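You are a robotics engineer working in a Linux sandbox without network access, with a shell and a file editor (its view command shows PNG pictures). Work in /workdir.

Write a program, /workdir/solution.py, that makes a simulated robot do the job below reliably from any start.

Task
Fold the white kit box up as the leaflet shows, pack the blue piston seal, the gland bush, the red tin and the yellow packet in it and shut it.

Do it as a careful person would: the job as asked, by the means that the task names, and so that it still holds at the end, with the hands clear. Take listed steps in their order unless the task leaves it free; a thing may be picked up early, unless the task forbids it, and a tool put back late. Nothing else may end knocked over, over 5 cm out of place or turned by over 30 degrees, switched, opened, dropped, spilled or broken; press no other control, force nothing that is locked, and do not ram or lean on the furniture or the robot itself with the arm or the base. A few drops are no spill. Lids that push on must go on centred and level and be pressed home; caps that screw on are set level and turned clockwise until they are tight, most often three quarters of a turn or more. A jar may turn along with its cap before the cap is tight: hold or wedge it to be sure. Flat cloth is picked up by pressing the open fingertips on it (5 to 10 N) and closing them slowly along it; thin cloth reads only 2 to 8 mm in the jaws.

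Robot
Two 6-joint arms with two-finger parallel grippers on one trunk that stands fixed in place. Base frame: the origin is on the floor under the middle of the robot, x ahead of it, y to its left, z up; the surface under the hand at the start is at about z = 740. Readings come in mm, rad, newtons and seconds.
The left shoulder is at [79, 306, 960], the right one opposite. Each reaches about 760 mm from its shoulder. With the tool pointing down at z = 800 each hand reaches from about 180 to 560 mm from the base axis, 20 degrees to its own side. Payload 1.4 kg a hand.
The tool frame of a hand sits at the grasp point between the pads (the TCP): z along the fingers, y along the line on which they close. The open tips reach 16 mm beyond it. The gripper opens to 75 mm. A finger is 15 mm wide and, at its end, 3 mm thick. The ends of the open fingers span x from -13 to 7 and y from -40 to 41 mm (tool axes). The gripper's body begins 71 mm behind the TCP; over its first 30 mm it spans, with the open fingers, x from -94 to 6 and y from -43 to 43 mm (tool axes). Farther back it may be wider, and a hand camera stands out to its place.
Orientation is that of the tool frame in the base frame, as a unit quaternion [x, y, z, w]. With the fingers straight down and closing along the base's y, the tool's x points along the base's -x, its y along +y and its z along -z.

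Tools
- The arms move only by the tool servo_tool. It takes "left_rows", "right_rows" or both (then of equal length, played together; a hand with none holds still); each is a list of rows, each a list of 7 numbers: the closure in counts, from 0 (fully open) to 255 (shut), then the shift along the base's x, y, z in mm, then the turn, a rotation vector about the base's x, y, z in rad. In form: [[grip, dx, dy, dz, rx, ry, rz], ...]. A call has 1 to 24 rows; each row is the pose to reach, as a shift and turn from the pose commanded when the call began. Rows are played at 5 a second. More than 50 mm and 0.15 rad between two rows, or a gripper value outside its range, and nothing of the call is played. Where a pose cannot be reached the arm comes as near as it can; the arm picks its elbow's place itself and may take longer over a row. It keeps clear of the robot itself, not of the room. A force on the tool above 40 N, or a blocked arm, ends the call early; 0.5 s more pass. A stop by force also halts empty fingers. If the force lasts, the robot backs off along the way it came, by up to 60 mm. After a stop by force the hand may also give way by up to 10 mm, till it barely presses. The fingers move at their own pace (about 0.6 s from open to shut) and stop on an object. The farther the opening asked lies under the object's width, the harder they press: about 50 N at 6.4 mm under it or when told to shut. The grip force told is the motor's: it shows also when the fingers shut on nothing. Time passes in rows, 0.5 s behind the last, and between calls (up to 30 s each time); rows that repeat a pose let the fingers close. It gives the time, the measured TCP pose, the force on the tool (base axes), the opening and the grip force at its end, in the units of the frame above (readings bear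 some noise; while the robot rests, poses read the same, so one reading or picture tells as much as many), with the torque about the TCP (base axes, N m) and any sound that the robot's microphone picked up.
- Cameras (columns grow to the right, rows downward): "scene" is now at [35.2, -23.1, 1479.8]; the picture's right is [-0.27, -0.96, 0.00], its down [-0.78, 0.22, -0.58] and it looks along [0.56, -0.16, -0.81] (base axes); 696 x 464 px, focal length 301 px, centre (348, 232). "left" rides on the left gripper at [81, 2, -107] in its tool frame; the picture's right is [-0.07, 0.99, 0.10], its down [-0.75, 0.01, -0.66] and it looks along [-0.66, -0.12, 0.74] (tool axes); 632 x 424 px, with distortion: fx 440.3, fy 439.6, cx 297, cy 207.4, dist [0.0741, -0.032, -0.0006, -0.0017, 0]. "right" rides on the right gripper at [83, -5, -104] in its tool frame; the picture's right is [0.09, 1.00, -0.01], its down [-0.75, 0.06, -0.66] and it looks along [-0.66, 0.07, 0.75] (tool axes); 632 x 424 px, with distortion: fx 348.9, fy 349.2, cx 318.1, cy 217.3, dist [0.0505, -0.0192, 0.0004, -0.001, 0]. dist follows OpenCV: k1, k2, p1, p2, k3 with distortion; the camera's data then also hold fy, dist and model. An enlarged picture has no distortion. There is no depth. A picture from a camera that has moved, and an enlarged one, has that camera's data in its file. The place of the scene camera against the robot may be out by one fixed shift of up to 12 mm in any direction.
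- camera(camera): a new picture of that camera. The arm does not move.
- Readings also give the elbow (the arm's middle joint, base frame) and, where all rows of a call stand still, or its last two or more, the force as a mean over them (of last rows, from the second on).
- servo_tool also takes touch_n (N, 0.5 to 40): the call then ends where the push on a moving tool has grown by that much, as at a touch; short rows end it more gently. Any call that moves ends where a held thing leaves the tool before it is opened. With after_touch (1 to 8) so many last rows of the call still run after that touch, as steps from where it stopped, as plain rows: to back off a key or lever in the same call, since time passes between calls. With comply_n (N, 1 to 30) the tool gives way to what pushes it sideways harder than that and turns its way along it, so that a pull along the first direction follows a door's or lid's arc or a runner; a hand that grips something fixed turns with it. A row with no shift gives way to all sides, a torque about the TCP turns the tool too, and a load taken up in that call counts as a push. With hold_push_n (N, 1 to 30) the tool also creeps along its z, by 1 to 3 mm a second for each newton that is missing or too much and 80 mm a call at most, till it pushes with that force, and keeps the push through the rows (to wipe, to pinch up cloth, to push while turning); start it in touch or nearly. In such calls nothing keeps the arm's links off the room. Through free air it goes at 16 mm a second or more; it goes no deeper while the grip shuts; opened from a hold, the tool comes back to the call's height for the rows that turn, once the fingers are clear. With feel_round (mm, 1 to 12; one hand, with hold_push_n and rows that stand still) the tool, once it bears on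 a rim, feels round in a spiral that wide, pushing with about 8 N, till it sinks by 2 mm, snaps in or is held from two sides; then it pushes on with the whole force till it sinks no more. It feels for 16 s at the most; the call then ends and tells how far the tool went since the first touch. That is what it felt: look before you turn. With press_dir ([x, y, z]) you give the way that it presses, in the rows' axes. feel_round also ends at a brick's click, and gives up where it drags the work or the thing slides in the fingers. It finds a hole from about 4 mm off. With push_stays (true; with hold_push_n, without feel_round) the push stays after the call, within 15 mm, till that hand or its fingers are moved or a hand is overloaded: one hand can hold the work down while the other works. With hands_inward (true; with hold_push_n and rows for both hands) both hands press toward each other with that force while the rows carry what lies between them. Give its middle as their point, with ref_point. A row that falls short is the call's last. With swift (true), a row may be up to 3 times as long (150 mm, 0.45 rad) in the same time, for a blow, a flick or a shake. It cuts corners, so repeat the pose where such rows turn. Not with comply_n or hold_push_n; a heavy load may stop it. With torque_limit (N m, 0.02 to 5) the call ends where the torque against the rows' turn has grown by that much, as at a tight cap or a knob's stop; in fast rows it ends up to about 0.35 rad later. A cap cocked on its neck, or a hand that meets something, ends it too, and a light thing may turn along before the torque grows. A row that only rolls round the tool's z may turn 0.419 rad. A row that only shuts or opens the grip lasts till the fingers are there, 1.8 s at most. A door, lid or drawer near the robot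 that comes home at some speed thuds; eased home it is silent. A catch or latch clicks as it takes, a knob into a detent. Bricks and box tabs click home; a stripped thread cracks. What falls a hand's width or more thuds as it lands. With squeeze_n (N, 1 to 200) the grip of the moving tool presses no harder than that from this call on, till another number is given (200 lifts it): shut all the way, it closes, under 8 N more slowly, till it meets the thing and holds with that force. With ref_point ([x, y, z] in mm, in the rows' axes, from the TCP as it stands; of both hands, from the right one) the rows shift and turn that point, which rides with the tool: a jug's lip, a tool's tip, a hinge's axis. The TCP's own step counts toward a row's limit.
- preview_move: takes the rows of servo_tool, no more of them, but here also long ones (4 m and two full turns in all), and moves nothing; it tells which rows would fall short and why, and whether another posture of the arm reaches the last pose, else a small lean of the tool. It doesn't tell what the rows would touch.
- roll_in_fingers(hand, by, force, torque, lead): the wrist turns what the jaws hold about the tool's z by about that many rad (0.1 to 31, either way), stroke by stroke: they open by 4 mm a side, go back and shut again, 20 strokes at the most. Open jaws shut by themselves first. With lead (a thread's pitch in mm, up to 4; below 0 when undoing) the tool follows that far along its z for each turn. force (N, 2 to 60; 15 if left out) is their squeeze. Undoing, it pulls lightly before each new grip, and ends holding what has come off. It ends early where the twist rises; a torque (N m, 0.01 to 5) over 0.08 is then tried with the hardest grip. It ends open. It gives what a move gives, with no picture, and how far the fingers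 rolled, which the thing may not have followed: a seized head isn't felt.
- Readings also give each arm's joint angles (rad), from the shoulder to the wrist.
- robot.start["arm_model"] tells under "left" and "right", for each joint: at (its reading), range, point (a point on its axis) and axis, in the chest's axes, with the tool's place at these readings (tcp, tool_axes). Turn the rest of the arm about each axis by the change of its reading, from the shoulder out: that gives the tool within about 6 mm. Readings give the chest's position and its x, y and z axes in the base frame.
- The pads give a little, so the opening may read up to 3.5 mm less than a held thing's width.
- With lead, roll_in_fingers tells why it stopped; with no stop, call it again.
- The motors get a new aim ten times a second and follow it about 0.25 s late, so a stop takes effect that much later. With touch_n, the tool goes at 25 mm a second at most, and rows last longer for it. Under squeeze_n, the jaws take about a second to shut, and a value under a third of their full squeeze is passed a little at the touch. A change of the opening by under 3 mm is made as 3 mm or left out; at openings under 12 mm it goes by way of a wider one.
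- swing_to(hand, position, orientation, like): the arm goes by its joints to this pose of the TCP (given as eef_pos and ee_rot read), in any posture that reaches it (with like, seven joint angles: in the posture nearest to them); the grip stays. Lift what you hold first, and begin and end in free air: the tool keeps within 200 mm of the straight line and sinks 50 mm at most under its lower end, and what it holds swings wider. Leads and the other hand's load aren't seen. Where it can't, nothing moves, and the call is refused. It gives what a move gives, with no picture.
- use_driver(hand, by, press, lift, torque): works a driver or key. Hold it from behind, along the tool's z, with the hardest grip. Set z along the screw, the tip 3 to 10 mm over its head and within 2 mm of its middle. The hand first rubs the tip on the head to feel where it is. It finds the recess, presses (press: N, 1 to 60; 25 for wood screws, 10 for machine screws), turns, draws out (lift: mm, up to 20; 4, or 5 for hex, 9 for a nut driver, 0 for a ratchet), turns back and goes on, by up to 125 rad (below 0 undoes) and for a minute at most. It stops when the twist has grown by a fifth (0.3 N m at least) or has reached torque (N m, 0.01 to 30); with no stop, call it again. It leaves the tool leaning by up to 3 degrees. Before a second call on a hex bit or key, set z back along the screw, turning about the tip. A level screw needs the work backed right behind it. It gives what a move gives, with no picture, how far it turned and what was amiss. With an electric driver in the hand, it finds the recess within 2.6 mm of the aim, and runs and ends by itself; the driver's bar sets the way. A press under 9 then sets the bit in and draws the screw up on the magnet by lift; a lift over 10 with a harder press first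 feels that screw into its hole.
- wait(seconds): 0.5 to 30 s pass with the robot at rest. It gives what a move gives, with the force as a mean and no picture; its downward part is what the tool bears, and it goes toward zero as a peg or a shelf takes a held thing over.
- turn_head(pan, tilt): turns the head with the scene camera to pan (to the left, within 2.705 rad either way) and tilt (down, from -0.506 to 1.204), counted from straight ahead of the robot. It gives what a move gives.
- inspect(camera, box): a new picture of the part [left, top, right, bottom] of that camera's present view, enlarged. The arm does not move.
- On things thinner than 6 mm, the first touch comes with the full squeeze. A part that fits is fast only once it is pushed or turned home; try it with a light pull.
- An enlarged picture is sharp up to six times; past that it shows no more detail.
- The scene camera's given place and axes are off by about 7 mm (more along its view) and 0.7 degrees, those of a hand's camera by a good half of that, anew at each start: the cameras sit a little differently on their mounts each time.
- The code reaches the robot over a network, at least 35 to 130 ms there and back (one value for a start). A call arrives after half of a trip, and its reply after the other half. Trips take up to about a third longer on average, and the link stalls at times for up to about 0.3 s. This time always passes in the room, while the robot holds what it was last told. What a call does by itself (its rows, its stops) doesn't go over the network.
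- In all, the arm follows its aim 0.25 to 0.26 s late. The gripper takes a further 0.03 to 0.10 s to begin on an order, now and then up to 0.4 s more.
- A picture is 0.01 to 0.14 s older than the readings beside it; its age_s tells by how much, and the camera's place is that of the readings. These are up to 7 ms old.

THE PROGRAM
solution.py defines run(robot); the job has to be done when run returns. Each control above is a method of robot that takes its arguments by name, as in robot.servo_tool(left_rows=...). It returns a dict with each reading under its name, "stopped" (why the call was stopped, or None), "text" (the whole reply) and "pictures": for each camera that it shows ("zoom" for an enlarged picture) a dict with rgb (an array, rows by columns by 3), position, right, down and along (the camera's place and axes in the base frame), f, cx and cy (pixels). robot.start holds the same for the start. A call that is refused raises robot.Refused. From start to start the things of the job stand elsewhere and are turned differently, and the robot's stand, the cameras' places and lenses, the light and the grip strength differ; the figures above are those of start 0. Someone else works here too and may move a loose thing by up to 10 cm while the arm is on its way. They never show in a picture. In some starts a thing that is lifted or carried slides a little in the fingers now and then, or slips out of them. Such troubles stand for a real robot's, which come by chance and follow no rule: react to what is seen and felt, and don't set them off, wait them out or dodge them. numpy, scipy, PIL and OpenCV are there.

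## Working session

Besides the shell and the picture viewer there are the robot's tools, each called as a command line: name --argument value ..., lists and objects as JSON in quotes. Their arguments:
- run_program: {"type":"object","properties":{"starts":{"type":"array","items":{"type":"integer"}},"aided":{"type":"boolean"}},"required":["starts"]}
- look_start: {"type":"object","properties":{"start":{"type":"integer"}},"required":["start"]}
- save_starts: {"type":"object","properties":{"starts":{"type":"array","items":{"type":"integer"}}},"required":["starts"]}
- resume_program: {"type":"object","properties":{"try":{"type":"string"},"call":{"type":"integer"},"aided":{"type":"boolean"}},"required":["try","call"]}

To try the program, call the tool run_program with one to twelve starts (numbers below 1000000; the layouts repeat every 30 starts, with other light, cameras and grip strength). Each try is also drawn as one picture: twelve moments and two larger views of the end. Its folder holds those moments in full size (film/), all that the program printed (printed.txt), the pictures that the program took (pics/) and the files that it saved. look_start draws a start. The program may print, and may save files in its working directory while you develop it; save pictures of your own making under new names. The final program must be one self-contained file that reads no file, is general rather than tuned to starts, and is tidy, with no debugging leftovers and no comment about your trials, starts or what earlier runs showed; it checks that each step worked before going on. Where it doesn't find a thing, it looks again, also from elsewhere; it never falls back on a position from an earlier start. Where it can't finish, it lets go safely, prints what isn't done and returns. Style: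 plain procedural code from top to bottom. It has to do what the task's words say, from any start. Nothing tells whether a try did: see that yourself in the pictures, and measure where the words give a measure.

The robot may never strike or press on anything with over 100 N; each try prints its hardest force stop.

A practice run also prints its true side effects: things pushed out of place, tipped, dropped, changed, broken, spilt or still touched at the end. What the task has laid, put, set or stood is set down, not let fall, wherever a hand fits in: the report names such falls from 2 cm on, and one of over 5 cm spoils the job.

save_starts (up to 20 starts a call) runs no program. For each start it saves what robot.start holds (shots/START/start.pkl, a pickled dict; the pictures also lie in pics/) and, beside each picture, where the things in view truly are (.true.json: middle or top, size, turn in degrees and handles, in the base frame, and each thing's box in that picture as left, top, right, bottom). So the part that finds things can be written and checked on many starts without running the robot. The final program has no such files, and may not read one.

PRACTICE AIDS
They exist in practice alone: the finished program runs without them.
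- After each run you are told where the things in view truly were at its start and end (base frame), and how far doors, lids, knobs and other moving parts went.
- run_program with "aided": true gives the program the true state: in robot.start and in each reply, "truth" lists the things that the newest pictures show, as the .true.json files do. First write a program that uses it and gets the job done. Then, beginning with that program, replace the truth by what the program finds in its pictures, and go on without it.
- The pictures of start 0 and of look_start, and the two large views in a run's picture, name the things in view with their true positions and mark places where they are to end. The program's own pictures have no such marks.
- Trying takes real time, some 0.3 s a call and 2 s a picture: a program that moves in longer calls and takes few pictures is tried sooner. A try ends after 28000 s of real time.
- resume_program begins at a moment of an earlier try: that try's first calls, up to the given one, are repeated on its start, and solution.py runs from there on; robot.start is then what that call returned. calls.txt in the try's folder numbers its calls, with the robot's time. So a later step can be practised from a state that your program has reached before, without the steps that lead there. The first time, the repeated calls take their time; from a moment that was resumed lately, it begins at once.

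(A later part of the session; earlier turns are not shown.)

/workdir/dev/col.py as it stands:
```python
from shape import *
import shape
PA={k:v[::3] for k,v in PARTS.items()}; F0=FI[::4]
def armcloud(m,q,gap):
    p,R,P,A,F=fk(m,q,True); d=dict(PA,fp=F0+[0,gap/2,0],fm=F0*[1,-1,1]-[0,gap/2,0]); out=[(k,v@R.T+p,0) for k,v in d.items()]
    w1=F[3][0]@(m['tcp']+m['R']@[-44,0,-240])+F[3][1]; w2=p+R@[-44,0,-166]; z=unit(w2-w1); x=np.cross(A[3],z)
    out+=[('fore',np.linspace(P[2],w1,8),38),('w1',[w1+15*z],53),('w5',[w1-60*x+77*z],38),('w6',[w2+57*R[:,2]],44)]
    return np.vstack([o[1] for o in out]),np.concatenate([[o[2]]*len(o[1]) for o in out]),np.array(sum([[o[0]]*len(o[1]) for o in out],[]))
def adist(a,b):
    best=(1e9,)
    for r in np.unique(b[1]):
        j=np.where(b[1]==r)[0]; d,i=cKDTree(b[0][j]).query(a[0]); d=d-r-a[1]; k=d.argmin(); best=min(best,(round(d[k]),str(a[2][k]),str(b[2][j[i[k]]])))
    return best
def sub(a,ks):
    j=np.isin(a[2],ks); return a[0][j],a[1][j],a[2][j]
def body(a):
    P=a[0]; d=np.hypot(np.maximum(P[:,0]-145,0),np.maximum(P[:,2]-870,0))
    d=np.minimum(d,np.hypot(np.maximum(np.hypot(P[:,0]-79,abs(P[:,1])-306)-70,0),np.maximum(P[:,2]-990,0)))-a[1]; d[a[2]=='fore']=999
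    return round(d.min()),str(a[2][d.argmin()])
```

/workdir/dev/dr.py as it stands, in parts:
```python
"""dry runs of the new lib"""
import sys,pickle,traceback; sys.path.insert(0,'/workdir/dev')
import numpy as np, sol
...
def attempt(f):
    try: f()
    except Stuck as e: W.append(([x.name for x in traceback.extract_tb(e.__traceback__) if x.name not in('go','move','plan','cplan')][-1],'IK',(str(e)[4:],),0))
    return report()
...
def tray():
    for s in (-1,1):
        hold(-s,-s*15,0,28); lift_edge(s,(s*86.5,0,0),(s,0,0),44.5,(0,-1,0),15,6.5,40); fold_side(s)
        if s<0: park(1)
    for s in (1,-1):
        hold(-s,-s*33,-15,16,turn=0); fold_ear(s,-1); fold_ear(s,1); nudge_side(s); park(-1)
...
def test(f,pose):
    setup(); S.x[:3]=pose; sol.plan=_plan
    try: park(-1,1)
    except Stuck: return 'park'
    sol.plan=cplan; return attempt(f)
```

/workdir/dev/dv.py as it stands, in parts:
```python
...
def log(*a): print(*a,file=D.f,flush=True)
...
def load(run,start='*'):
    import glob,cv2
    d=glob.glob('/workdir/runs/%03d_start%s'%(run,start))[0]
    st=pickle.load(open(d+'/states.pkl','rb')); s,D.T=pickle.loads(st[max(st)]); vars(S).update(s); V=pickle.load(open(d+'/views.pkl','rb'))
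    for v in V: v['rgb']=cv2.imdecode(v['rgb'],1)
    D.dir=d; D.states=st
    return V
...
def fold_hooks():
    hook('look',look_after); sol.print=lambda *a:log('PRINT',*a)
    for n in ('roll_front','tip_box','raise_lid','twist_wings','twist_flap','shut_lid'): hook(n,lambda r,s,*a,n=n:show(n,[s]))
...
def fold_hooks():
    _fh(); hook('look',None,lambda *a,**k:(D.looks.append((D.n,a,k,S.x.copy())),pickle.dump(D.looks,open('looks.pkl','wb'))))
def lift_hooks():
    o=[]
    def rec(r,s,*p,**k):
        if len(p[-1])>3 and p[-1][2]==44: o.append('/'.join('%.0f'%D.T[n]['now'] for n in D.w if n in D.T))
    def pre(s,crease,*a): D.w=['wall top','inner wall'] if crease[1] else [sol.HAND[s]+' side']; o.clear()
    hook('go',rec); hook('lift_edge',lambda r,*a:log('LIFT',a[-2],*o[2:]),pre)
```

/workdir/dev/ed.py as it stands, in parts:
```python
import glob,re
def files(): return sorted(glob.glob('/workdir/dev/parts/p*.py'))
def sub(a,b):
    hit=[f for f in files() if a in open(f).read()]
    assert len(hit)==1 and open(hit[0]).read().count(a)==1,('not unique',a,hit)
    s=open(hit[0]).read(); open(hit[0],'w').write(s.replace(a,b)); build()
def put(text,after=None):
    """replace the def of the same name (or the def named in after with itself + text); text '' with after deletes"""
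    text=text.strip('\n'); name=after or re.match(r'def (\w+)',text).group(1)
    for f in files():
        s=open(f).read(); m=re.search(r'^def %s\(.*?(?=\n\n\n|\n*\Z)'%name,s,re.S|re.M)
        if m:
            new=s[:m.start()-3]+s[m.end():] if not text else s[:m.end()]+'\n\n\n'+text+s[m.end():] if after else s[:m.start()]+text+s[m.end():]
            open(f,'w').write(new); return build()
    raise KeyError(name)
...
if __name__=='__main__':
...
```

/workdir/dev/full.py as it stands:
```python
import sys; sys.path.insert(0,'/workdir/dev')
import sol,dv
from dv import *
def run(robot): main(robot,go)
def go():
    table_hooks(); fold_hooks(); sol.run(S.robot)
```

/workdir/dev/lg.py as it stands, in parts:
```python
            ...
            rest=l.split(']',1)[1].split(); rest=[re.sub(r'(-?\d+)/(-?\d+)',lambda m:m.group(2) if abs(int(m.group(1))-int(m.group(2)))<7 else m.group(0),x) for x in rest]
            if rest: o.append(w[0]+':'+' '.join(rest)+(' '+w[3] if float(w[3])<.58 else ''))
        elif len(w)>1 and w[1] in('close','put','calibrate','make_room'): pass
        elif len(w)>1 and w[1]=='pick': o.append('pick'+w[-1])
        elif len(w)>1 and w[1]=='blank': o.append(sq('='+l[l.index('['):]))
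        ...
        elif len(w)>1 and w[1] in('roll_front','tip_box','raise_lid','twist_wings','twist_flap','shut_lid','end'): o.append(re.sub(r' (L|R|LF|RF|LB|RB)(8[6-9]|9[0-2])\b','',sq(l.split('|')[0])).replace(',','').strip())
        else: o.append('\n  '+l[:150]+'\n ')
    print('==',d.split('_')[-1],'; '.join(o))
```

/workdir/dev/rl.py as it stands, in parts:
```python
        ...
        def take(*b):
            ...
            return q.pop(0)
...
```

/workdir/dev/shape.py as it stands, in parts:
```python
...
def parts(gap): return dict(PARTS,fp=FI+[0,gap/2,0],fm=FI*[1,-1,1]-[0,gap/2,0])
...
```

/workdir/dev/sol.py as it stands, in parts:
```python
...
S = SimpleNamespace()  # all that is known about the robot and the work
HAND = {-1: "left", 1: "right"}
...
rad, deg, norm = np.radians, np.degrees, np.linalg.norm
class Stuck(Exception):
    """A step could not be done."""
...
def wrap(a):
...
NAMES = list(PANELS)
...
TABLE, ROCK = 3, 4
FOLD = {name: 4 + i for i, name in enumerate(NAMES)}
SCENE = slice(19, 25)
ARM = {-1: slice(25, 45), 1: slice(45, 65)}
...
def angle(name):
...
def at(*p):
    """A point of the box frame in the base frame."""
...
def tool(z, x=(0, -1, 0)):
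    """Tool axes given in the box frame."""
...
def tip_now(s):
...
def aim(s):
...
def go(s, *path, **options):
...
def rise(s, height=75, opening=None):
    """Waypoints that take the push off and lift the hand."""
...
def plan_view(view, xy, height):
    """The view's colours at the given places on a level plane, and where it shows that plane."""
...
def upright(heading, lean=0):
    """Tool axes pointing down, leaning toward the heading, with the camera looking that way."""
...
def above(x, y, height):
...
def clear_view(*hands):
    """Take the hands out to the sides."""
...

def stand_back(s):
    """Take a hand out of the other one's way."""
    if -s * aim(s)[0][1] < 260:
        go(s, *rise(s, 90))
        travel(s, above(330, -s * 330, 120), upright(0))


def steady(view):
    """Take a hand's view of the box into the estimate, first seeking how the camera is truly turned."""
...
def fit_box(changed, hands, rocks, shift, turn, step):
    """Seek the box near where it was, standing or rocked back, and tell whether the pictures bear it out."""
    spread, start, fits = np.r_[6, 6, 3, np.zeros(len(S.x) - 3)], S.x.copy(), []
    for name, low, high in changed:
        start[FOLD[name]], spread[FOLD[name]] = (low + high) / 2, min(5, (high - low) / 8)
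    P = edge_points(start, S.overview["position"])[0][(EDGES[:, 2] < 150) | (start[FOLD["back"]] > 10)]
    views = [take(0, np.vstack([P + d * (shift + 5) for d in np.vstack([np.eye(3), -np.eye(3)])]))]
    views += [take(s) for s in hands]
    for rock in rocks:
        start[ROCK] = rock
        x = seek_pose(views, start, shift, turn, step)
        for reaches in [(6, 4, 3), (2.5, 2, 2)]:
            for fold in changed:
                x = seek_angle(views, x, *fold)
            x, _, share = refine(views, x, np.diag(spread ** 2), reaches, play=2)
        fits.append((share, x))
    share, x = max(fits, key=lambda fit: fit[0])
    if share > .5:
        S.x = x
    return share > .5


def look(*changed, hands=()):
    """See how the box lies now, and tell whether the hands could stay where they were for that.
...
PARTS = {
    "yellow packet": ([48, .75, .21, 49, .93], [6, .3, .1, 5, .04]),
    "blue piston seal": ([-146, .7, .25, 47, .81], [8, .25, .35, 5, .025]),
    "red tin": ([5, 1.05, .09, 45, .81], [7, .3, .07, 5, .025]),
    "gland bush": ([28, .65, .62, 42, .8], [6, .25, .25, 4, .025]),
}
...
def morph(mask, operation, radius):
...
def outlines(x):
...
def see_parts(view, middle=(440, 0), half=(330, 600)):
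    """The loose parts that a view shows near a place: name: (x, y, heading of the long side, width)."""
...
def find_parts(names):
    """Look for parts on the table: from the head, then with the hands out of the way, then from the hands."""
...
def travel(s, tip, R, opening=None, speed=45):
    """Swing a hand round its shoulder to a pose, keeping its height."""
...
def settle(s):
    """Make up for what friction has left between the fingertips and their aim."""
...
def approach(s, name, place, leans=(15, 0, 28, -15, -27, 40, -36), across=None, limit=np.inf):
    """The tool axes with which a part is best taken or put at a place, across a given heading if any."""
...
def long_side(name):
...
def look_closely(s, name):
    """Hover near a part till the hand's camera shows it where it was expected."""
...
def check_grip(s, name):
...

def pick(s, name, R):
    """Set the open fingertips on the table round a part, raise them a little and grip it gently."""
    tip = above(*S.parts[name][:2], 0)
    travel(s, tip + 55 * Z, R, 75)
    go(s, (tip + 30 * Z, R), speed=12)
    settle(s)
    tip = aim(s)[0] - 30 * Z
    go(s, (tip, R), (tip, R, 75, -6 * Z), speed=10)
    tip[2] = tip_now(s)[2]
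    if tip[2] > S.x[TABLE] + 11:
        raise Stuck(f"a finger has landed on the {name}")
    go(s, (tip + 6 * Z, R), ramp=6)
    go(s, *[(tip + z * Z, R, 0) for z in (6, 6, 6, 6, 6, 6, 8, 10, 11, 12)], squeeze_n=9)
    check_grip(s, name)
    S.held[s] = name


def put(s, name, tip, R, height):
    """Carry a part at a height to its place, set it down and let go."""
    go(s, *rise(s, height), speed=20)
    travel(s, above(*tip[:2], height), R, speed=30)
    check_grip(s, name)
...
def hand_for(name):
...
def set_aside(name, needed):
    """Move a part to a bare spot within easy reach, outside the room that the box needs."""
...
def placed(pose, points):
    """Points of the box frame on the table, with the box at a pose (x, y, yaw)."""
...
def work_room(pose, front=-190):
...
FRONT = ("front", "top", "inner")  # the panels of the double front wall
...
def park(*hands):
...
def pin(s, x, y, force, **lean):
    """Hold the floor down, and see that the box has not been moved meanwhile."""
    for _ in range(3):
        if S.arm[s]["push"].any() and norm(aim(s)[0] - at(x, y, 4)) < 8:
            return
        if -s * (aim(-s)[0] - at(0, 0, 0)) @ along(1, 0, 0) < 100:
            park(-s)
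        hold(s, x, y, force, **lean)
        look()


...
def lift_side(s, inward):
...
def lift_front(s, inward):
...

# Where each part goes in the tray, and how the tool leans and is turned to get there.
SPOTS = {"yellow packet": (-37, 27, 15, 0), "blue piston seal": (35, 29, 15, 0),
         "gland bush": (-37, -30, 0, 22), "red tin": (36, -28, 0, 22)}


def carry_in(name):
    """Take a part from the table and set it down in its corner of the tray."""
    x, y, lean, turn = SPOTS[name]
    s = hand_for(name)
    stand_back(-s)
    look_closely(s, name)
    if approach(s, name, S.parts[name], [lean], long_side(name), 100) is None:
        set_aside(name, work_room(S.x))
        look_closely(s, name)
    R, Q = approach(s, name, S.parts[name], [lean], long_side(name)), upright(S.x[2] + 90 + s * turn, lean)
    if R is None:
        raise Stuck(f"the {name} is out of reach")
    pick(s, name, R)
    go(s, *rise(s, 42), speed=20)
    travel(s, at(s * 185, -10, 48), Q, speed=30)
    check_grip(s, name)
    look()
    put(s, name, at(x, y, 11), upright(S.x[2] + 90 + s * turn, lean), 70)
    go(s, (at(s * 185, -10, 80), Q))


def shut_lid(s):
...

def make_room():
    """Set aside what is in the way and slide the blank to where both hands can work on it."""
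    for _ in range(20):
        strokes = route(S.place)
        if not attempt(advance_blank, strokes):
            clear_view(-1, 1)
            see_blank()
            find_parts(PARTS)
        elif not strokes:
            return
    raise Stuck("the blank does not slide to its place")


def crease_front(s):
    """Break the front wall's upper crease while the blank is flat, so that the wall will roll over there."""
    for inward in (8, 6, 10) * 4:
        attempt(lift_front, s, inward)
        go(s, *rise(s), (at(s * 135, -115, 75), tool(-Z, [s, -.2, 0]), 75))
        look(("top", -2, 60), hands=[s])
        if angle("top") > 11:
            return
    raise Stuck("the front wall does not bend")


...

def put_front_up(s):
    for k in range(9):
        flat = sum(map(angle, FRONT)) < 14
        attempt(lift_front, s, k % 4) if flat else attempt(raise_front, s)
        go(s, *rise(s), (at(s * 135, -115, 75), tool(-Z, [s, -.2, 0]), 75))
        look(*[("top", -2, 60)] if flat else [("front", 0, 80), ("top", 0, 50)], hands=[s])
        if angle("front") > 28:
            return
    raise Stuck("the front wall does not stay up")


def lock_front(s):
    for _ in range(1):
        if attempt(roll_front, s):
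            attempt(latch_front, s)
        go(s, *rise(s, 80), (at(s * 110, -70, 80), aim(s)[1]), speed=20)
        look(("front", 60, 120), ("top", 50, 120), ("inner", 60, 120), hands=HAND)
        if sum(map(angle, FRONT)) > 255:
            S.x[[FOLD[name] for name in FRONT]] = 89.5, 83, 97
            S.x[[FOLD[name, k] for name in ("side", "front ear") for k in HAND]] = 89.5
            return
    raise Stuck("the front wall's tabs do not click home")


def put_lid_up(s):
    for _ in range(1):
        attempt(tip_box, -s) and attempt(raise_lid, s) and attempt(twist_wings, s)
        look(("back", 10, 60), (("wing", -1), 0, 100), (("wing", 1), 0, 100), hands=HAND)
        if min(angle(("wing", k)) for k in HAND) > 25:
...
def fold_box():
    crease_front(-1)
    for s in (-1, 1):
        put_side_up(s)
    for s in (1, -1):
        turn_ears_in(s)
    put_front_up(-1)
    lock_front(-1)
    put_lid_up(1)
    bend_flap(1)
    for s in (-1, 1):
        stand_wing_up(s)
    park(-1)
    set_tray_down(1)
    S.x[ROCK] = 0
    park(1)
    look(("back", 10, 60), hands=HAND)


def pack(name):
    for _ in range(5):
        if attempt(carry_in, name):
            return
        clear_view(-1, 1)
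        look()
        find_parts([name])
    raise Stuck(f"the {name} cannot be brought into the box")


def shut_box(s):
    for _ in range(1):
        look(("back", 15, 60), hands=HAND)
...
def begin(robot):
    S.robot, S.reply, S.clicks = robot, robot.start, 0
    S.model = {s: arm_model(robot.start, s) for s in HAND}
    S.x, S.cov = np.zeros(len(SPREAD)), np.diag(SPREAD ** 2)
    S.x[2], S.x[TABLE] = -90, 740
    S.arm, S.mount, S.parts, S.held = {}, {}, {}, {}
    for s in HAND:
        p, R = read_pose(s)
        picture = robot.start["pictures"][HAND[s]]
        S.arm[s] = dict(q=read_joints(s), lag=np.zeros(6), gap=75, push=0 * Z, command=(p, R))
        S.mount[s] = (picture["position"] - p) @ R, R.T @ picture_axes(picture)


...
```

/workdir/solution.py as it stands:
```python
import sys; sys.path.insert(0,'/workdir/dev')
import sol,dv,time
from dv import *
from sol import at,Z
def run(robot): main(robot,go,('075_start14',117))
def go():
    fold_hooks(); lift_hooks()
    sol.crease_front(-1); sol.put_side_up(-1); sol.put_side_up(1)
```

View /tmp/b443.png

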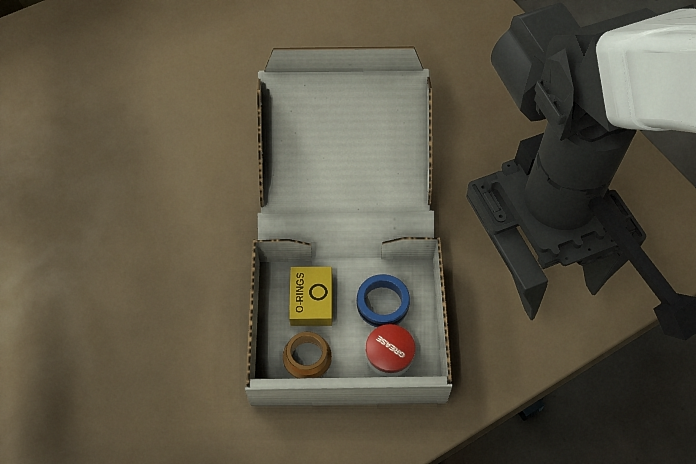

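```bash
cd /workdir && cat > /tmp/e.py <<'E'
import sys; sys.path.insert(0,'/workdir/dev')
from ed import *
put('''
def pick(s, name, R):
    """Aim from just above a part, set the open fingertips on the table round it, raise them a little and grip gently."""
    place = S.parts[name]
    travel(s, above(*place[:2], 58), R, 75)
    S.parts[name] = see_parts(take(s), place[:2], (100, 100)).get(name, place)
    if norm(S.parts[name][:2] - place[:2]) > 35:
        raise Stuck(f"the {name} has been moved")
    tip = above(*S.parts[name][:2], 0)
    go(s, (tip + 45 * Z, R), (tip + 30 * Z, R), speed=12)
    settle(s)
    tip = aim(s)[0] - 30 * Z
    go(s, (tip, R), (tip, R, 75, -6 * Z), speed=10)
    tip[2] = tip_now(s)[2]
    if tip[2] > S.x[TABLE] + 13:
        raise Stuck(f"a finger has landed on the {name}")
    go(s, (tip + 6 * Z, R), ramp=6)
    go(s, *[(tip + z * Z, R, 0) for z in (6, 6, 6, 6, 6, 6, 8, 10, 11, 12)], squeeze_n=9)
    check_grip(s, name)
    S.held[s] = name
''')
put('''
def look_at_front(s, *changed):
    go(s, *rise(s, 80), (at(s * 135, -115, 80), tool(-Z, [s, -.2, 0]), 75))
    look(*changed, hands=[s])
''',after='make_room')
put('''
def crease_front(s):
    """Break the front wall's upper crease while the blank is flat, so that the wall will roll over there."""
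    for inward in (9, 7, 10) * 4:
        attempt(lift_front, s, inward)
        look_at_front(s, ("top", -2, 70))
        if angle("top") > 15:
            return
    raise Stuck("the front wall does not bend")
''')
sub("    crease_front(-1)\n","    crease_front(-1 if S.x[2] > -90 else 1)\n")
put('''
def put_front_up(s):
    for _ in range(4):
        attempt(raise_front, s)
        look_at_front(s, ("front", 0, 80), ("top", 10, 60))
        if angle("front") > 28:
            return
    raise Stuck("the front wall does not stay up")
''')
put('''
def lock_front(s):
    for _ in range(4):
        before = S.clicks
        if attempt(roll_front, s):
            attempt(latch_front, s)
        if S.clicks < before + 2:
            look_at_front(s, ("front", 20, 95), ("top", 10, 100), ("inner", 0, 110))
        if S.clicks >= before + 2 or angle("front") > 80 and sum(map(angle, FRONT)) > 255:
            S.x[[FOLD[name] for name in FRONT]] = 89.5, 83, 97
            S.x[[FOLD[name, k] for name in ("side", "front ear") for k in HAND]] = 89.5
            go(s, *rise(s, 80), (at(s * 110, -70, 80), aim(s)[1]), speed=20)
            look(("front", 20, 95), hands=HAND)
            if angle("front") > 80:
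                return
    raise Stuck("the front wall's tabs do not click home")
''')
sub("    park(-s)\n    return S.clicks - before","    park(-s)")
sub('''    share, x = max(fits, key=lambda fit: fit[0])
''','''    share, x = max(fits, key=lambda fit: fit[0])
    x[UPRIGHT] = np.minimum(x[UPRIGHT], 93)
''')
sub('''SCENE = slice(19, 25)''','''UPRIGHT = [FOLD[name] for name in NAMES if isinstance(name, tuple)]  # folds that spring back to upright at most
SCENE = slice(19, 25)''')
sub('''# Where each part goes in the tray, and how the tool leans and is turned to get there.
SPOTS = {"yellow packet": (-37, 27, 15, 0), "blue piston seal": (35, 29, 15, 0),
         "gland bush": (-37, -30, 0, 22), "red tin": (36, -28, 0, 22)}
''','''SPOTS = {"blue piston seal": (35, 30), "gland bush": (-36, 30), "red tin": (36, -28), "yellow packet": (-37, -28)}


def see_packed():
    """Where each part that the tray holds lies in it."""
    xy = np.stack(np.meshgrid(np.arange(-76, 77, 1.5), np.arange(-58, 64, 1.5)), -1)
    rgb, shows = plan_view(take(0, np.vstack(outlines(S.x)[:3])), placed(S.x[:3], xy), 18)
    rgb = cv2.GaussianBlur(rgb, (0, 0), 1) + 1
    R, G, B = np.moveaxis(rgb / np.median(rgb / rgb.mean(2, keepdims=True), (0, 1)), 2, 0)
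    hue, coloured = deg(np.arctan2(1.73 * (G - B), 2 * R - G - B)), shows & (abs(np.log((R + 12) / (B + 12))) > .4)
    nearest = np.argmin([abs(wrap(hue - usual[0])) for usual, _ in PARTS.values()], 0)
    masks = [morph(coloured & (nearest == k), cv2.MORPH_OPEN, 1) for k in range(len(PARTS))]
    return {name: xy[mask].mean(0) for name, mask in zip(PARTS, masks) if mask.sum() * 1.5 ** 2 > 350}


def free_spot(name):
    """The part's corner of the tray or, if another part has come to lie there, the freest place near a corner."""
    spots = np.array([np.add(spot, (x, y)) for spot in SPOTS.values() for x in (-6, 0, 6) for y in (-6, 0, 6)])
    crowding = sum(np.maximum(50 - norm(spots - place, axis=1), 0) for place in S.packed.values())
    return spots[np.argmin(8 * crowding + norm(spots - SPOTS[name], axis=1))]
''')
put('''
def carry_in(name):
    """Take a part from the table and set it down in the tray."""
    s, (x, y) = hand_for(name), free_spot(name)
    lean = 15 * (y > 0)
    stand_back(-s)
    look_closely(s, name)
    if approach(s, name, S.parts[name], [lean], long_side(name), 100) is None:
        set_aside(name, work_room(S.x))
        look_closely(s, name)
    R = approach(s, name, S.parts[name], [lean], long_side(name))
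    if R is None:
        raise Stuck(f"the {name} is out of reach")
    pick(s, name, R)
    go(s, *rise(s, 42), speed=20)
    travel(s, at(s * 185, -10, 48), upright(S.x[2] + 90, lean), speed=30)
    check_grip(s, name)
    look()
    put(s, name, at(x, y, 11), upright(S.x[2] + 90, lean), 70)
    go(s, (at(s * 185, -10, 80), aim(s)[1]))
''')
put('''
def pack(name):
    for _ in range(6):
        if not attempt(carry_in, name):
            clear_view(-1, 1)
            look()
        S.packed = see_packed()
        if name in S.packed:
            return
        find_parts([name])
    raise Stuck(f"the {name} cannot be brought into the box")
''')
sub("S.arm, S.mount, S.parts, S.held = {}, {}, {}, {}","S.arm, S.mount, S.parts, S.held, S.packed = {}, {}, {}, {}, {}")
E
python3 /tmp/e.py; cat > /tmp/r1.py <<'E'
import sys; sys.path.insert(0,'/workdir/dev')
from rl import *
for st in (6,25):
    V=dv.load(75,st)
    for v in V:
      if v['side']==0 and 'fit' in v and v['n']>{6:330,25:284}[st]:
        S.x=v['fit']; sol.take=lambda *a:v
        print(st,v['n'],{k[:3]:p.round().tolist() for k,p in sol.see_packed().items()})
from dr import *
def f(s,turn):
    def g():
        S.x[FOLD['back']]=35; stand_back(-s)
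        for x in(-37,36): go(s,(at(s*185,-10,70),upright(S.x[2]+90+s*turn),45),(at(x,-28,70),upright(S.x[2]+90+s*turn)),(at(x,-28,11),upright(S.x[2]+90+s*turn)))
    return g
for s in HAND:
  for t in (0,22): print(s,t,[test(f(s,t),p) for p in[(338,-70,-90),(338,35,-90)]])
sol.look=lambda *a,**k:True
for s in HAND: print(s,[test(lambda:(lift_front(s,8),look_at_front(s),lift_side(-1,8)),p) for p in[(420,-130,-102),(430,0,-90),(420,40,-84),(452,30,-90)]])
E
python3 /tmp/r1.py
```

```text
6 346 {}
6 390 {'yel': [-34.0, 26.0]}
6 412 {'yel': [-33.0, 26.0], 'blu': [34.0, 21.0]}
6 434 {'yel': [-33.0, 26.0], 'blu': [34.0, 21.0], 'gla': [-37.0, -35.0]}
6 443 {'yel': [-33.0, 26.0], 'blu': [34.0, 22.0], 'red': [39.0, -27.0], 'gla': [-37.0, -35.0]}
6 471 {}
25 300 {}
25 322 {'yel': [-36.0, 23.0]}
25 364 {'yel': [-35.0, 22.0], 'blu': [31.0, 27.0]}
25 386 {'yel': [-35.0, 29.0], 'blu': [31.0, 28.0], 'gla': [-39.0, -23.0]}
25 396 {'yel': [-36.0, 29.0], 'blu': [31.0, 28.0], 'red': [32.0, -31.0], 'gla': [-39.0, -24.0]}
25 424 {}
-1 0 [' real -15,w5,body,11 ;  cmd 4,w5,w5,9', '']
-1 22 [' real -29,w5,body,11 ;  cmd -8,w5,w5,9', '']
1 0 ['', '']
1 22 ['', '']
-1 ['', '', '', '']
1 ['', '', '', '']
```

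```bash
cd /workdir && python3 - <<'E'
import sys; sys.path.insert(0,'/workdir/dev')
from ed import *
put('''
def stand_back(s):
    """Take a hand out of the other one's way."""
    aside = 265 + max(0, -s * S.lid_place[1])
    if -s * aim(s)[0][1] < aside:
        go(s, *rise(s, 90))
        travel(s, above(330, -s * (aside + 60), 120), upright(0))
''')
s=open('dev/lg.py').read()
s=s.replace("        elif len(w)>1 and w[1]=='pick'","        elif w[0]=='LIFT': o.append('^'+str(max(int(x.split('/')[0]) for x in w[2:])))\n        elif len(w)>1 and w[1]=='pick'")
s=s.replace("else: o.append('\\n  '+l[:150]+'\\n ')","elif w[0]=='PRINT' and 'stopped in row' in l: o.append(w[1])\n        else: o.append('\\n  '+l.split('(the readings')[0].split('Not done')[0][:150]+'\\n ')")
s=s.replace("            if rest: o.append","            rest=[x for x in rest if x not in prev or '/' not in x]; prev=l.split()\n            if rest: o.append").replace("    o=[]\n","    o=[]; prev=[]\n")
open('dev/lg.py','w').write(s)
s=open('dev/full.py').read().replace("fold_hooks();","fold_hooks(); lift_hooks();"); open('dev/full.py','w').write(s)
E
cp dev/full.py solution.py
```

```text
(no output)
```

run_program --starts '[0,3,10,14,18,1,2,7]' --aided true

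```text
start 0: the program ran to its end; ended at 662 s after 685 calls; force stops 1, the hardest at 40 N; side effects: none; picture: runs/081_start0/film.png
truly, at the start (base frame, mm): white kit box middle [483.0, -205.0, 741.0], turned 46.0 degrees; blue piston seal middle [273.0, -408.0, 748.0], turned 144.0 degrees; white kit box inside top [481.0, -204.0, 743.0], turned 46.0 degrees; gland bush middle [595.0, 189.0, 749.0], turned 157.0 degrees; red tin middle [376.0, 134.0, 749.0], turned -165.0 degrees; yellow packet middle [263.0, -309.0, 750.0], turned -35.0 degrees; white kit box left back ear middle [338.0, -216.0, 741.0], turned to 0.0 degrees (shut 90.0, open 0.0); white kit box left side middle [406.0, -283.0, 741.0], turned to 0.0 degrees (shut 90.0, open 0.0); white kit box left lid wing middle [277.0, -142.0, 741.0], turned to 0.0 degrees (shut 90.0, open 0.0); white kit box back wall middle [413.0, -137.0, 741.0], turned to -0.0 degrees (shut 90.0, open 0.0); white kit box lid middle [348.0, -73.0, 741.0], turned to 0.0 degrees (shut 90.0, open 0.0); white kit box left front ear middle [478.0, -352.0, 741.0], turned to -0.0 degrees (shut 90.0, open 0.0); white kit box lid flap middle [286.0, -13.0, 741.0], turned to 0.0 degrees (shut 90.0, open 0.0); white kit box front wall middle [552.0, -272.0, 741.0], turned to -0.0 degrees (shut 90.0, open 0.0); white kit box right back ear middle [490.0, -60.0, 741.0], turned to 0.0 degrees (shut 90.0, open 0.0); white kit box wall top middle [570.0, -290.0, 741.0], turned to -0.0 degrees (shut 90.0, open 0.0)
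truly, at the end (base frame, mm): white kit box middle [442.0, -84.0, 741.0], turned -84.0 degrees; blue piston seal middle [273.0, -408.0, 748.0], turned 144.0 degrees; white kit box inside top [443.0, -84.0, 743.0], turned -84.0 degrees; gland bush middle [415.0, 290.0, 749.0], turned 167.0 degrees; red tin middle [321.0, 255.0, 749.0], turned -146.0 degrees; yellow packet middle [369.0, -405.0, 750.0], turned -18.0 degrees; white kit box right front ear middle [354.0, -187.0, 764.0], turned to -11.2 degrees (shut 90.0, open 0.0)
truly, parts that move: white kit box left back ear turns from 90 (shut) to 0 (open) degrees: 0 at the start, -78.9 to 0 on the way, -39.3 at the end; white kit box left side turns from 90 (shut) to 0 (open) degrees: 0 at the start, 0 to 161.2 on the way, 86.6 at the end; white kit box left lid wing turns from 90 (shut) to 0 (open) degrees: 0 at the start, 0 to 0 on the way, 0 at the end; white kit box back wall turns from 90 (shut) to 0 (open) degrees: -0 at the start, -0 to -0 on the way, -0 at the end; white kit box lid turns from 90 (shut) to 0 (open) degrees: 0 at the start, 0 to 0 on the way, -0 at the end; white kit box left front ear turns from 90 (shut) to 0 (open) degrees: -0 at the start, -78.9 to -0 on the way, -39.3 at the end; white kit box lid flap turns from 90 (shut) to 0 (open) degrees: 0 at the start, 0 to 0 on the way, 0 at the end; white kit box front wall turns from 90 (shut) to 0 (open) degrees: -0 at the start, -0.1 to 0.2 on the way, 0 at the end

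start 3: the program ran to its end; ended at 465 s after 488 calls; force stops 0; side effects: none; picture: runs/081_start3/film.png
truly, at the start (base frame, mm): white kit box middle [428.0, -78.0, 732.0], turned -111.0 degrees; blue piston seal middle [380.0, -400.0, 739.0], turned 100.0 degrees; white kit box inside top [429.0, -78.0, 733.0], turned -111.0 degrees; gland bush middle [646.0, 59.0, 740.0], turned -36.0 degrees; red tin middle [365.0, -248.0, 739.0], turned 91.0 degrees; yellow packet middle [439.0, 130.0, 739.0], turned -179.0 degrees; white kit box right front ear middle [296.0, -144.0, 732.0], turned to -0.0 degrees (shut 90.0, open 0.0); white kit box right side middle [388.0, -179.0, 732.0], turned to 0.0 degrees (shut 90.0, open 0.0); white kit box right back ear middle [478.0, -214.0, 732.0], turned to 0.0 degrees (shut 90.0, open 0.0); white kit box front wall middle [337.0, -43.0, 732.0], turned to -0.0 degrees (shut 90.0, open 0.0); white kit box wall top middle [313.0, -33.0, 732.0], turned to -0.0 degrees (shut 90.0, open 0.0); white kit box inner wall middle [289.0, -24.0, 732.0], turned to -0.0 degrees (shut 90.0, open 0.0); white kit box back wall middle [518.0, -112.0, 732.0], turned to -0.0 degrees (shut 90.0, open 0.0); white kit box right lid wing middle [570.0, -239.0, 732.0], turned to 0.0 degrees (shut 90.0, open 0.0); white kit box lid middle [603.0, -145.0, 732.0], turned to 0.0 degrees (shut 90.0, open 0.0); white kit box left front ear middle [374.0, 60.0, 732.0], turned to -0.0 degrees (shut 90.0, open 0.0)
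truly, at the end (base frame, mm): white kit box middle [428.0, -78.0, 732.0], turned -111.0 degrees; blue piston seal middle [380.0, -400.0, 739.0], turned 100.0 degrees; white kit box inside top [429.0, -78.0, 733.0], turned -111.0 degrees; gland bush middle [646.0, 59.0, 740.0], turned -36.0 degrees; red tin middle [307.0, -332.0, 739.0], turned 43.0 degrees; yellow packet middle [413.0, 186.0, 739.0], turned 161.0 degrees; white kit box right side middle [388.0, -179.0, 732.0], turned to 0.0 degrees (shut 90.0, open 0.0)
truly, parts that move: white kit box right front ear turns from 90 (shut) to 0 (open) degrees: -0 at the start, -0 to -0 on the way, -0 at the end; white kit box right side turns from 90 (shut) to 0 (open) degrees: 0 at the start, 0 to 0 on the way, 0 at the end; white kit box right back ear turns from 90 (shut) to 0 (open) degrees: 0 at the start, 0 to 0 on the way, 0 at the end; white kit box front wall turns from 90 (shut) to 0 (open) degrees: -0 at the start, -0 to -0 on the way, -0 at the end; white kit box wall top turns from 90 (shut) to 0 (open) degrees: -0 at the start, -0 to -0 on the way, -0 at the end; white kit box inner wall turns from 90 (shut) to 0 (open) degrees: -0 at the start, -0 to -0 on the way, -0 at the end; white kit box back wall turns from 90 (shut) to 0 (open) degrees: -0 at the start, -0 to -0 on the way, -0 at the end; white kit box right lid wing turns from 90 (shut) to 0 (open) degrees: 0 at the start, 0 to 0 on the way, 0 at the end

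start 10: the program ran to its end; ended at 383 s after 419 calls; force stops 0; side effects: none; picture: runs/081_start10/film.png
truly, at the start (base frame, mm): white kit box middle [329.0, 61.0, 735.0], turned -87.0 degrees; blue piston seal middle [423.0, 333.0, 743.0], turned 120.0 degrees; white kit box inside top [331.0, 61.0, 736.0], turned -87.0 degrees; gland bush middle [264.0, 235.0, 742.0], turned 155.0 degrees; red tin middle [439.0, -266.0, 743.0], turned 148.0 degrees; yellow packet middle [643.0, -187.0, 743.0], turned -12.0 degrees; white kit box left side middle [323.0, 170.0, 735.0], turned to 0.0 degrees (shut 90.0, open 0.0); white kit box left back ear middle [419.0, 175.0, 735.0], turned to 0.0 degrees (shut 90.0, open 0.0); white kit box right side middle [335.0, -48.0, 735.0], turned to 0.0 degrees (shut 90.0, open 0.0); white kit box left front ear middle [224.0, 165.0, 735.0], turned to -0.0 degrees (shut 90.0, open 0.0); white kit box right front ear middle [236.0, -53.0, 735.0], turned to -0.0 degrees (shut 90.0, open 0.0); white kit box back wall middle [426.0, 67.0, 735.0], turned to -0.0 degrees (shut 90.0, open 0.0); white kit box left lid wing middle [514.0, 171.0, 735.0], turned to 0.0 degrees (shut 90.0, open 0.0); white kit box right back ear middle [431.0, -42.0, 735.0], turned to 0.0 degrees (shut 90.0, open 0.0); white kit box front wall middle [232.0, 56.0, 735.0], turned to -0.0 degrees (shut 90.0, open 0.0); white kit box wall top middle [206.0, 55.0, 735.0], turned to -0.0 degrees (shut 90.0, open 0.0)
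truly, at the end (base frame, mm): white kit box middle [417.0, 1.0, 735.0], turned -103.0 degrees; blue piston seal middle [423.0, 333.0, 743.0], turned 120.0 degrees; white kit box inside top [418.0, 0.0, 736.0], turned -103.0 degrees; gland bush middle [264.0, 235.0, 742.0], turned 155.0 degrees; red tin middle [439.0, -266.0, 743.0], turned 148.0 degrees; yellow packet middle [359.0, -326.0, 743.0], turned -5.0 degrees
truly, parts that move: white kit box left side turns from 90 (shut) to 0 (open) degrees: 0 at the start, 0 to 160.9 on the way, 82.1 at the end; white kit box left back ear turns from 90 (shut) to 0 (open) degrees: 0 at the start, -78.2 to 0.1 on the way, -38 at the end; white kit box right side turns from 90 (shut) to 0 (open) degrees: 0 at the start, 0 to 160.9 on the way, 89.1 at the end; white kit box left front ear turns from 90 (shut) to 0 (open) degrees: -0 at the start, -78.2 to -0 on the way, -36.6 at the end; white kit box right front ear turns from 90 (shut) to 0 (open) degrees: -0 at the start, -78 to 1.2 on the way, -11.3 at the end; white kit box back wall turns from 90 (shut) to 0 (open) degrees: -0 at the start, -0 to -0 on the way, -0 at the end; white kit box left lid wing turns from 90 (shut) to 0 (open) degrees: 0 at the start, 0 to 0 on the way, 0 at the end; white kit box right back ear turns from 90 (shut) to 0 (open) degrees: 0 at the start, -77.9 to 98.6 on the way, 59.7 at the end

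start 14: the program ran to its end; ended at 487 s after 576 calls; force stops 0; side effects: none; picture: runs/081_start14/film.png
truly, at the start (base frame, mm): white kit box middle [331.0, 111.0, 741.0], turned -123.0 degrees; blue piston seal middle [339.0, -203.0, 749.0], turned 74.0 degrees; white kit box inside top [332.0, 110.0, 743.0], turned -123.0 degrees; gland bush middle [321.0, 300.0, 749.0], turned 29.0 degrees; red tin middle [272.0, -127.0, 749.0], turned 7.0 degrees; yellow packet middle [195.0, 356.0, 750.0], turned -120.0 degrees; white kit box right side middle [271.0, 19.0, 741.0], turned to 0.0 degrees (shut 90.0, open 0.0); white kit box right back ear middle [352.0, -33.0, 741.0], turned to 0.0 degrees (shut 90.0, open 0.0); white kit box right front ear middle [188.0, 73.0, 741.0], turned to -0.0 degrees (shut 90.0, open 0.0); white kit box back wall middle [412.0, 58.0, 742.0], turned to 0.0 degrees (shut 90.0, open 0.0); white kit box right lid wing middle [437.0, -76.0, 741.0], turned to 0.0 degrees (shut 90.0, open 0.0); white kit box front wall middle [249.0, 164.0, 741.0], turned to 0.0 degrees (shut 90.0, open 0.0); white kit box left front ear middle [306.0, 256.0, 741.0], turned to -0.0 degrees (shut 90.0, open 0.0); white kit box wall top middle [228.0, 178.0, 741.0], turned to 0.0 degrees (shut 90.0, open 0.0); white kit box lid middle [489.0, 9.0, 741.0], turned to -0.0 degrees (shut 90.0, open 0.0); white kit box inner wall middle [206.0, 191.0, 741.0], turned to 0.0 degrees (shut 90.0, open 0.0)
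truly, at the end (base frame, mm): white kit box middle [376.0, -20.0, 741.0], turned -116.0 degrees; blue piston seal middle [351.0, -313.0, 749.0], turned 53.0 degrees; white kit box inside top [378.0, -21.0, 743.0], turned -116.0 degrees; gland bush middle [359.0, 313.0, 749.0], turned -13.0 degrees; red tin middle [302.0, -238.0, 749.0], turned -17.0 degrees; yellow packet middle [195.0, 356.0, 750.0], turned -120.0 degrees; leaflet middle [598.0, 467.0, 873.0], turned -87.0 degrees
truly, parts that move: white kit box right side turns from 90 (shut) to 0 (open) degrees: 0 at the start, 0 to 160.8 on the way, 89.3 at the end; white kit box right back ear turns from 90 (shut) to 0 (open) degrees: 0 at the start, -78 to 34.4 on the way, 5 at the end; white kit box right front ear turns from 90 (shut) to 0 (open) degrees: -0 at the start, -78.1 to -0 on the way, -13.4 at the end; white kit box back wall turns from 90 (shut) to 0 (open) degrees: 0 at the start, 0 to 0 on the way, -0 at the end; white kit box right lid wing turns from 90 (shut) to 0 (open) degrees: 0 at the start, 0 to 0.1 on the way, 0.1 at the end; white kit box front wall turns from 90 (shut) to 0 (open) degrees: 0 at the start, -0.1 to 1 on the way, 0.9 at the end; white kit box left front ear turns from 90 (shut) to 0 (open) degrees: -0 at the start, -76.7 to 0.1 on the way, -32.5 at the end; white kit box wall top turns from 90 (shut) to 0 (open) degrees: 0 at the start, 0 to 34.7 on the way, 17.5 at the end

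start 18: the program ran to its end; ended at 456 s after 555 calls; force stops 0; side effects: none; picture: runs/081_start18/film.png
truly, at the start (base frame, mm): white kit box middle [430.0, -151.0, 745.0], turned -111.0 degrees; blue piston seal middle [495.0, 230.0, 751.0], turned 166.0 degrees; white kit box inside top [432.0, -151.0, 746.0], turned -111.0 degrees; gland bush middle [384.0, -326.0, 752.0], turned -167.0 degrees; red tin middle [427.0, -393.0, 752.0], turned -58.0 degrees; yellow packet middle [304.0, 177.0, 752.0], turned 83.0 degrees; white kit box right front ear middle [298.0, -216.0, 745.0], turned to -0.0 degrees (shut 90.0, open 0.0); white kit box right side middle [391.0, -252.0, 745.0], turned to 0.0 degrees (shut 90.0, open 0.0); white kit box left front ear middle [377.0, -13.0, 745.0], turned to -0.0 degrees (shut 90.0, open 0.0); white kit box front wall middle [340.0, -115.0, 745.0], turned to -0.0 degrees (shut 90.0, open 0.0); white kit box wall top middle [316.0, -106.0, 745.0], turned to -0.0 degrees (shut 90.0, open 0.0); white kit box right back ear middle [480.0, -287.0, 745.0], turned to 0.0 degrees (shut 90.0, open 0.0); white kit box inner wall middle [292.0, -97.0, 745.0], turned to 0.0 degrees (shut 90.0, open 0.0); white kit box back wall middle [521.0, -186.0, 745.0], turned to -0.0 degrees (shut 90.0, open 0.0); white kit box left side middle [470.0, -49.0, 745.0], turned to 0.0 degrees (shut 90.0, open 0.0); white kit box right lid wing middle [573.0, -312.0, 745.0], turned to 0.0 degrees (shut 90.0, open 0.0)
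truly, at the end (base frame, mm): white kit box middle [403.0, -111.0, 745.0], turned -110.0 degrees; blue piston seal middle [495.0, 230.0, 751.0], turned 166.0 degrees; white kit box inside top [404.0, -111.0, 746.0], turned -110.0 degrees; gland bush middle [346.0, -346.0, 752.0], turned -142.0 degrees; red tin middle [427.0, -393.0, 752.0], turned -58.0 degrees; yellow packet middle [304.0, 177.0, 752.0], turned 83.0 degrees; white kit box right front ear middle [279.0, -164.0, 767.0], turned to -12.4 degrees (shut 90.0, open 0.0); white kit box right side middle [374.0, -192.0, 767.0], turned to 91.1 degrees (shut 90.0, open 0.0)
truly, parts that move: white kit box right front ear turns from 90 (shut) to 0 (open) degrees: -0 at the start, -78.9 to 1.3 on the way, -12.4 at the end; white kit box right side turns from 90 (shut) to 0 (open) degrees: 0 at the start, 0 to 161.4 on the way, 91.1 at the end; white kit box left front ear turns from 90 (shut) to 0 (open) degrees: -0 at the start, -78.9 to -0 on the way, -39.1 at the end; white kit box front wall turns from 90 (shut) to 0 (open) degrees: -0 at the start, -0.1 to 1 on the way, 0.7 at the end; white kit box wall top turns from 90 (shut) to 0 (open) degrees: -0 at the start, -0.4 to 13.4 on the way, -0.4 at the end; white kit box right back ear turns from 90 (shut) to 0 (open) degrees: 0 at the start, -78.9 to 81.3 on the way, 47.6 at the end; white kit box inner wall turns from 90 (shut) to 0 (open) degrees: 0 at the start, -0.4 to 58.2 on the way, 27.3 at the end; white kit box back wall turns from 90 (shut) to 0 (open) degrees: -0 at the start, -0 to -0 on the way, 0 at the end

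start 1: the program ran to its end; ended at 426 s after 516 calls; force stops 0; side effects: none; picture: runs/081_start1/film.png
truly, at the start (base frame, mm): white kit box middle [375.0, 127.0, 735.0], turned -125.0 degrees; blue piston seal middle [511.0, -131.0, 742.0], turned 153.0 degrees; white kit box inside top [376.0, 126.0, 737.0], turned -125.0 degrees; gland bush middle [295.0, -61.0, 743.0], turned 22.0 degrees; red tin middle [409.0, 330.0, 743.0], turned -101.0 degrees; yellow packet middle [342.0, 415.0, 743.0], turned -92.0 degrees; white kit box left front ear middle [356.0, 273.0, 735.0], turned to -0.0 degrees (shut 90.0, open 0.0); white kit box inner wall middle [254.0, 212.0, 735.0], turned to 0.0 degrees (shut 90.0, open 0.0); white kit box wall top middle [275.0, 197.0, 735.0], turned to -0.0 degrees (shut 90.0, open 0.0); white kit box front wall middle [296.0, 182.0, 735.0], turned to -0.0 degrees (shut 90.0, open 0.0); white kit box left side middle [438.0, 216.0, 735.0], turned to 0.0 degrees (shut 90.0, open 0.0); white kit box right front ear middle [231.0, 94.0, 735.0], turned to -0.0 degrees (shut 90.0, open 0.0); white kit box left back ear middle [516.0, 161.0, 735.0], turned to 0.0 degrees (shut 90.0, open 0.0); white kit box right side middle [312.0, 37.0, 735.0], turned to 0.0 degrees (shut 90.0, open 0.0); white kit box back wall middle [454.0, 71.0, 735.0], turned to -0.0 degrees (shut 90.0, open 0.0); white kit box right lid wing middle [475.0, -64.0, 735.0], turned to 0.0 degrees (shut 90.0, open 0.0)
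truly, at the end (base frame, mm): white kit box middle [466.0, 54.0, 736.0], turned -69.0 degrees; blue piston seal middle [370.0, -311.0, 742.0], turned 131.0 degrees; white kit box inside top [468.0, 55.0, 737.0], turned -69.0 degrees; gland bush middle [332.0, -217.0, 743.0], turned -23.0 degrees; red tin middle [409.0, 330.0, 743.0], turned -101.0 degrees; yellow packet middle [342.0, 415.0, 743.0], turned -92.0 degrees
truly, parts that move: white kit box left front ear turns from 90 (shut) to 0 (open) degrees: -0 at the start, -0 to 0.1 on the way, 0 at the end; white kit box inner wall turns from 90 (shut) to 0 (open) degrees: 0 at the start, -2 to 13.7 on the way, -1.1 at the end; white kit box wall top turns from 90 (shut) to 0 (open) degrees: -0 at the start, -0 to 17.8 on the way, 3 at the end; white kit box front wall turns from 90 (shut) to 0 (open) degrees: -0 at the start, -0.1 to -0 on the way, -0 at the end; white kit box left side turns from 90 (shut) to 0 (open) degrees: 0 at the start, 0 to 0.2 on the way, 0 at the end; white kit box right front ear turns from 90 (shut) to 0 (open) degrees: -0 at the start, -0 to -0 on the way, 0 at the end; white kit box left back ear turns from 90 (shut) to 0 (open) degrees: 0 at the start, 0 to 0 on the way, 0 at the end; white kit box right side turns from 90 (shut) to 0 (open) degrees: 0 at the start, 0 to 0 on the way, 0 at the end

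start 2: the program ran to its end; ended at 386 s after 400 calls; force stops 0; side effects: none; picture: runs/081_start2/film.png
truly, at the start (base frame, mm): white kit box middle [435.0, 24.0, 741.0], turned -105.0 degrees; blue piston seal middle [628.0, -249.0, 748.0], turned -105.0 degrees; white kit box inside top [437.0, 23.0, 742.0], turned -105.0 degrees; gland bush middle [371.0, 238.0, 749.0], turned -74.0 degrees; red tin middle [526.0, 227.0, 748.0], turned -72.0 degrees; yellow packet middle [407.0, -253.0, 748.0], turned -59.0 degrees; white kit box right side middle [406.0, -82.0, 741.0], turned to 0.0 degrees (shut 90.0, open 0.0); white kit box right front ear middle [311.0, -56.0, 741.0], turned to -0.0 degrees (shut 90.0, open 0.0); white kit box right back ear middle [499.0, -107.0, 741.0], turned to 0.0 degrees (shut 90.0, open 0.0); white kit box left front ear middle [368.0, 155.0, 741.0], turned to -0.0 degrees (shut 90.0, open 0.0); white kit box inner wall middle [292.0, 62.0, 741.0], turned to 0.0 degrees (shut 90.0, open 0.0); white kit box wall top middle [317.0, 56.0, 741.0], turned to -0.0 degrees (shut 90.0, open 0.0); white kit box front wall middle [342.0, 49.0, 741.0], turned to -0.0 degrees (shut 90.0, open 0.0); white kit box back wall middle [528.0, -2.0, 741.0], turned to -0.0 degrees (shut 90.0, open 0.0); white kit box right lid wing middle [594.0, -122.0, 741.0], turned to 0.0 degrees (shut 90.0, open 0.0); white kit box left side middle [464.0, 129.0, 741.0], turned to 0.0 degrees (shut 90.0, open 0.0)
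truly, at the end (base frame, mm): white kit box middle [448.0, 3.0, 741.0], turned -93.0 degrees; blue piston seal middle [628.0, -249.0, 748.0], turned -105.0 degrees; white kit box inside top [449.0, 3.0, 742.0], turned -93.0 degrees; gland bush middle [366.0, 333.0, 749.0], turned -57.0 degrees; red tin middle [526.0, 227.0, 748.0], turned -72.0 degrees; yellow packet middle [407.0, -253.0, 748.0], turned -59.0 degrees
truly, parts that move: white kit box right side turns from 90 (shut) to 0 (open) degrees: 0 at the start, 0 to 161.2 on the way, 90.1 at the end; white kit box right front ear turns from 90 (shut) to 0 (open) degrees: -0 at the start, -78.9 to 1.4 on the way, -11.8 at the end; white kit box right back ear turns from 90 (shut) to 0 (open) degrees: 0 at the start, -78.9 to 113 on the way, 59.5 at the end; white kit box left front ear turns from 90 (shut) to 0 (open) degrees: -0 at the start, -78.9 to -0 on the way, -38.8 at the end; white kit box inner wall turns from 90 (shut) to 0 (open) degrees: 0 at the start, -0.7 to 14.5 on the way, -0.6 at the end; white kit box wall top turns from 90 (shut) to 0 (open) degrees: -0 at the start, -0 to 39.6 on the way, 12.2 at the end; white kit box front wall turns from 90 (shut) to 0 (open) degrees: -0 at the start, -0.1 to 0.6 on the way, 0.1 at the end; white kit box back wall turns from 90 (shut) to 0 (open) degrees: -0 at the start, -0 to 0.2 on the way, -0 at the end

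start 7: the program ran to its end; ended at 309 s after 428 calls; force stops 0; side effects: none; picture: runs/081_start7/film.png
truly, at the start (base frame, mm): white kit box middle [395.0, 98.0, 736.0], turned -67.0 degrees; blue piston seal middle [466.0, 350.0, 743.0], turned -120.0 degrees; white kit box inside top [396.0, 99.0, 738.0], turned -67.0 degrees; gland bush middle [522.0, -118.0, 744.0], turned 108.0 degrees; red tin middle [441.0, -296.0, 744.0], turned -18.0 degrees; yellow packet middle [288.0, 335.0, 743.0], turned -64.0 degrees; white kit box left back ear middle [441.0, 236.0, 736.0], turned to 0.0 degrees (shut 90.0, open 0.0); white kit box left side middle [352.0, 199.0, 736.0], turned to 0.0 degrees (shut 90.0, open 0.0); white kit box left lid wing middle [533.0, 263.0, 736.0], turned to 0.0 degrees (shut 90.0, open 0.0); white kit box right front ear middle [345.0, -41.0, 736.0], turned to -0.0 degrees (shut 90.0, open 0.0); white kit box left front ear middle [261.0, 160.0, 736.0], turned to -0.0 degrees (shut 90.0, open 0.0); white kit box inner wall middle [258.0, 41.0, 736.0], turned to 0.0 degrees (shut 90.0, open 0.0); white kit box back wall middle [484.0, 135.0, 736.0], turned to -0.0 degrees (shut 90.0, open 0.0); white kit box wall top middle [281.0, 51.0, 736.0], turned to -0.0 degrees (shut 90.0, open 0.0); white kit box front wall middle [305.0, 61.0, 736.0], turned to -0.0 degrees (shut 90.0, open 0.0); white kit box lid middle [568.0, 171.0, 736.0], turned to 0.0 degrees (shut 90.0, open 0.0)
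truly, at the end (base frame, mm): white kit box middle [469.0, -35.0, 736.0], turned -109.0 degrees; blue piston seal middle [466.0, 350.0, 743.0], turned -120.0 degrees; white kit box inside top [471.0, -35.0, 738.0], turned -109.0 degrees; gland bush middle [342.0, -329.0, 744.0], turned 82.0 degrees; red tin middle [441.0, -296.0, 744.0], turned -18.0 degrees; yellow packet middle [288.0, 335.0, 743.0], turned -64.0 degrees
truly, parts that move: white kit box left back ear turns from 90 (shut) to 0 (open) degrees: 0 at the start, 0 to 0 on the way, 0 at the end; white kit box left side turns from 90 (shut) to 0 (open) degrees: 0 at the start, 0 to 0 on the way, 0 at the end; white kit box left lid wing turns from 90 (shut) to 0 (open) degrees: 0 at the start, 0 to 0 on the way, 0 at the end; white kit box right front ear turns from 90 (shut) to 0 (open) degrees: -0 at the start, -0 to -0 on the way, 0 at the end; white kit box left front ear turns from 90 (shut) to 0 (open) degrees: -0 at the start, -0 to -0 on the way, 0 at the end; white kit box inner wall turns from 90 (shut) to 0 (open) degrees: 0 at the start, -0.9 to 13.2 on the way, -0.9 at the end; white kit box back wall turns from 90 (shut) to 0 (open) degrees: -0 at the start, -0 to -0 on the way, -0 at the end; white kit box wall top turns from 90 (shut) to 0 (open) degrees: -0 at the start, -0 to 15.1 on the way, 1.2 at the end
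```

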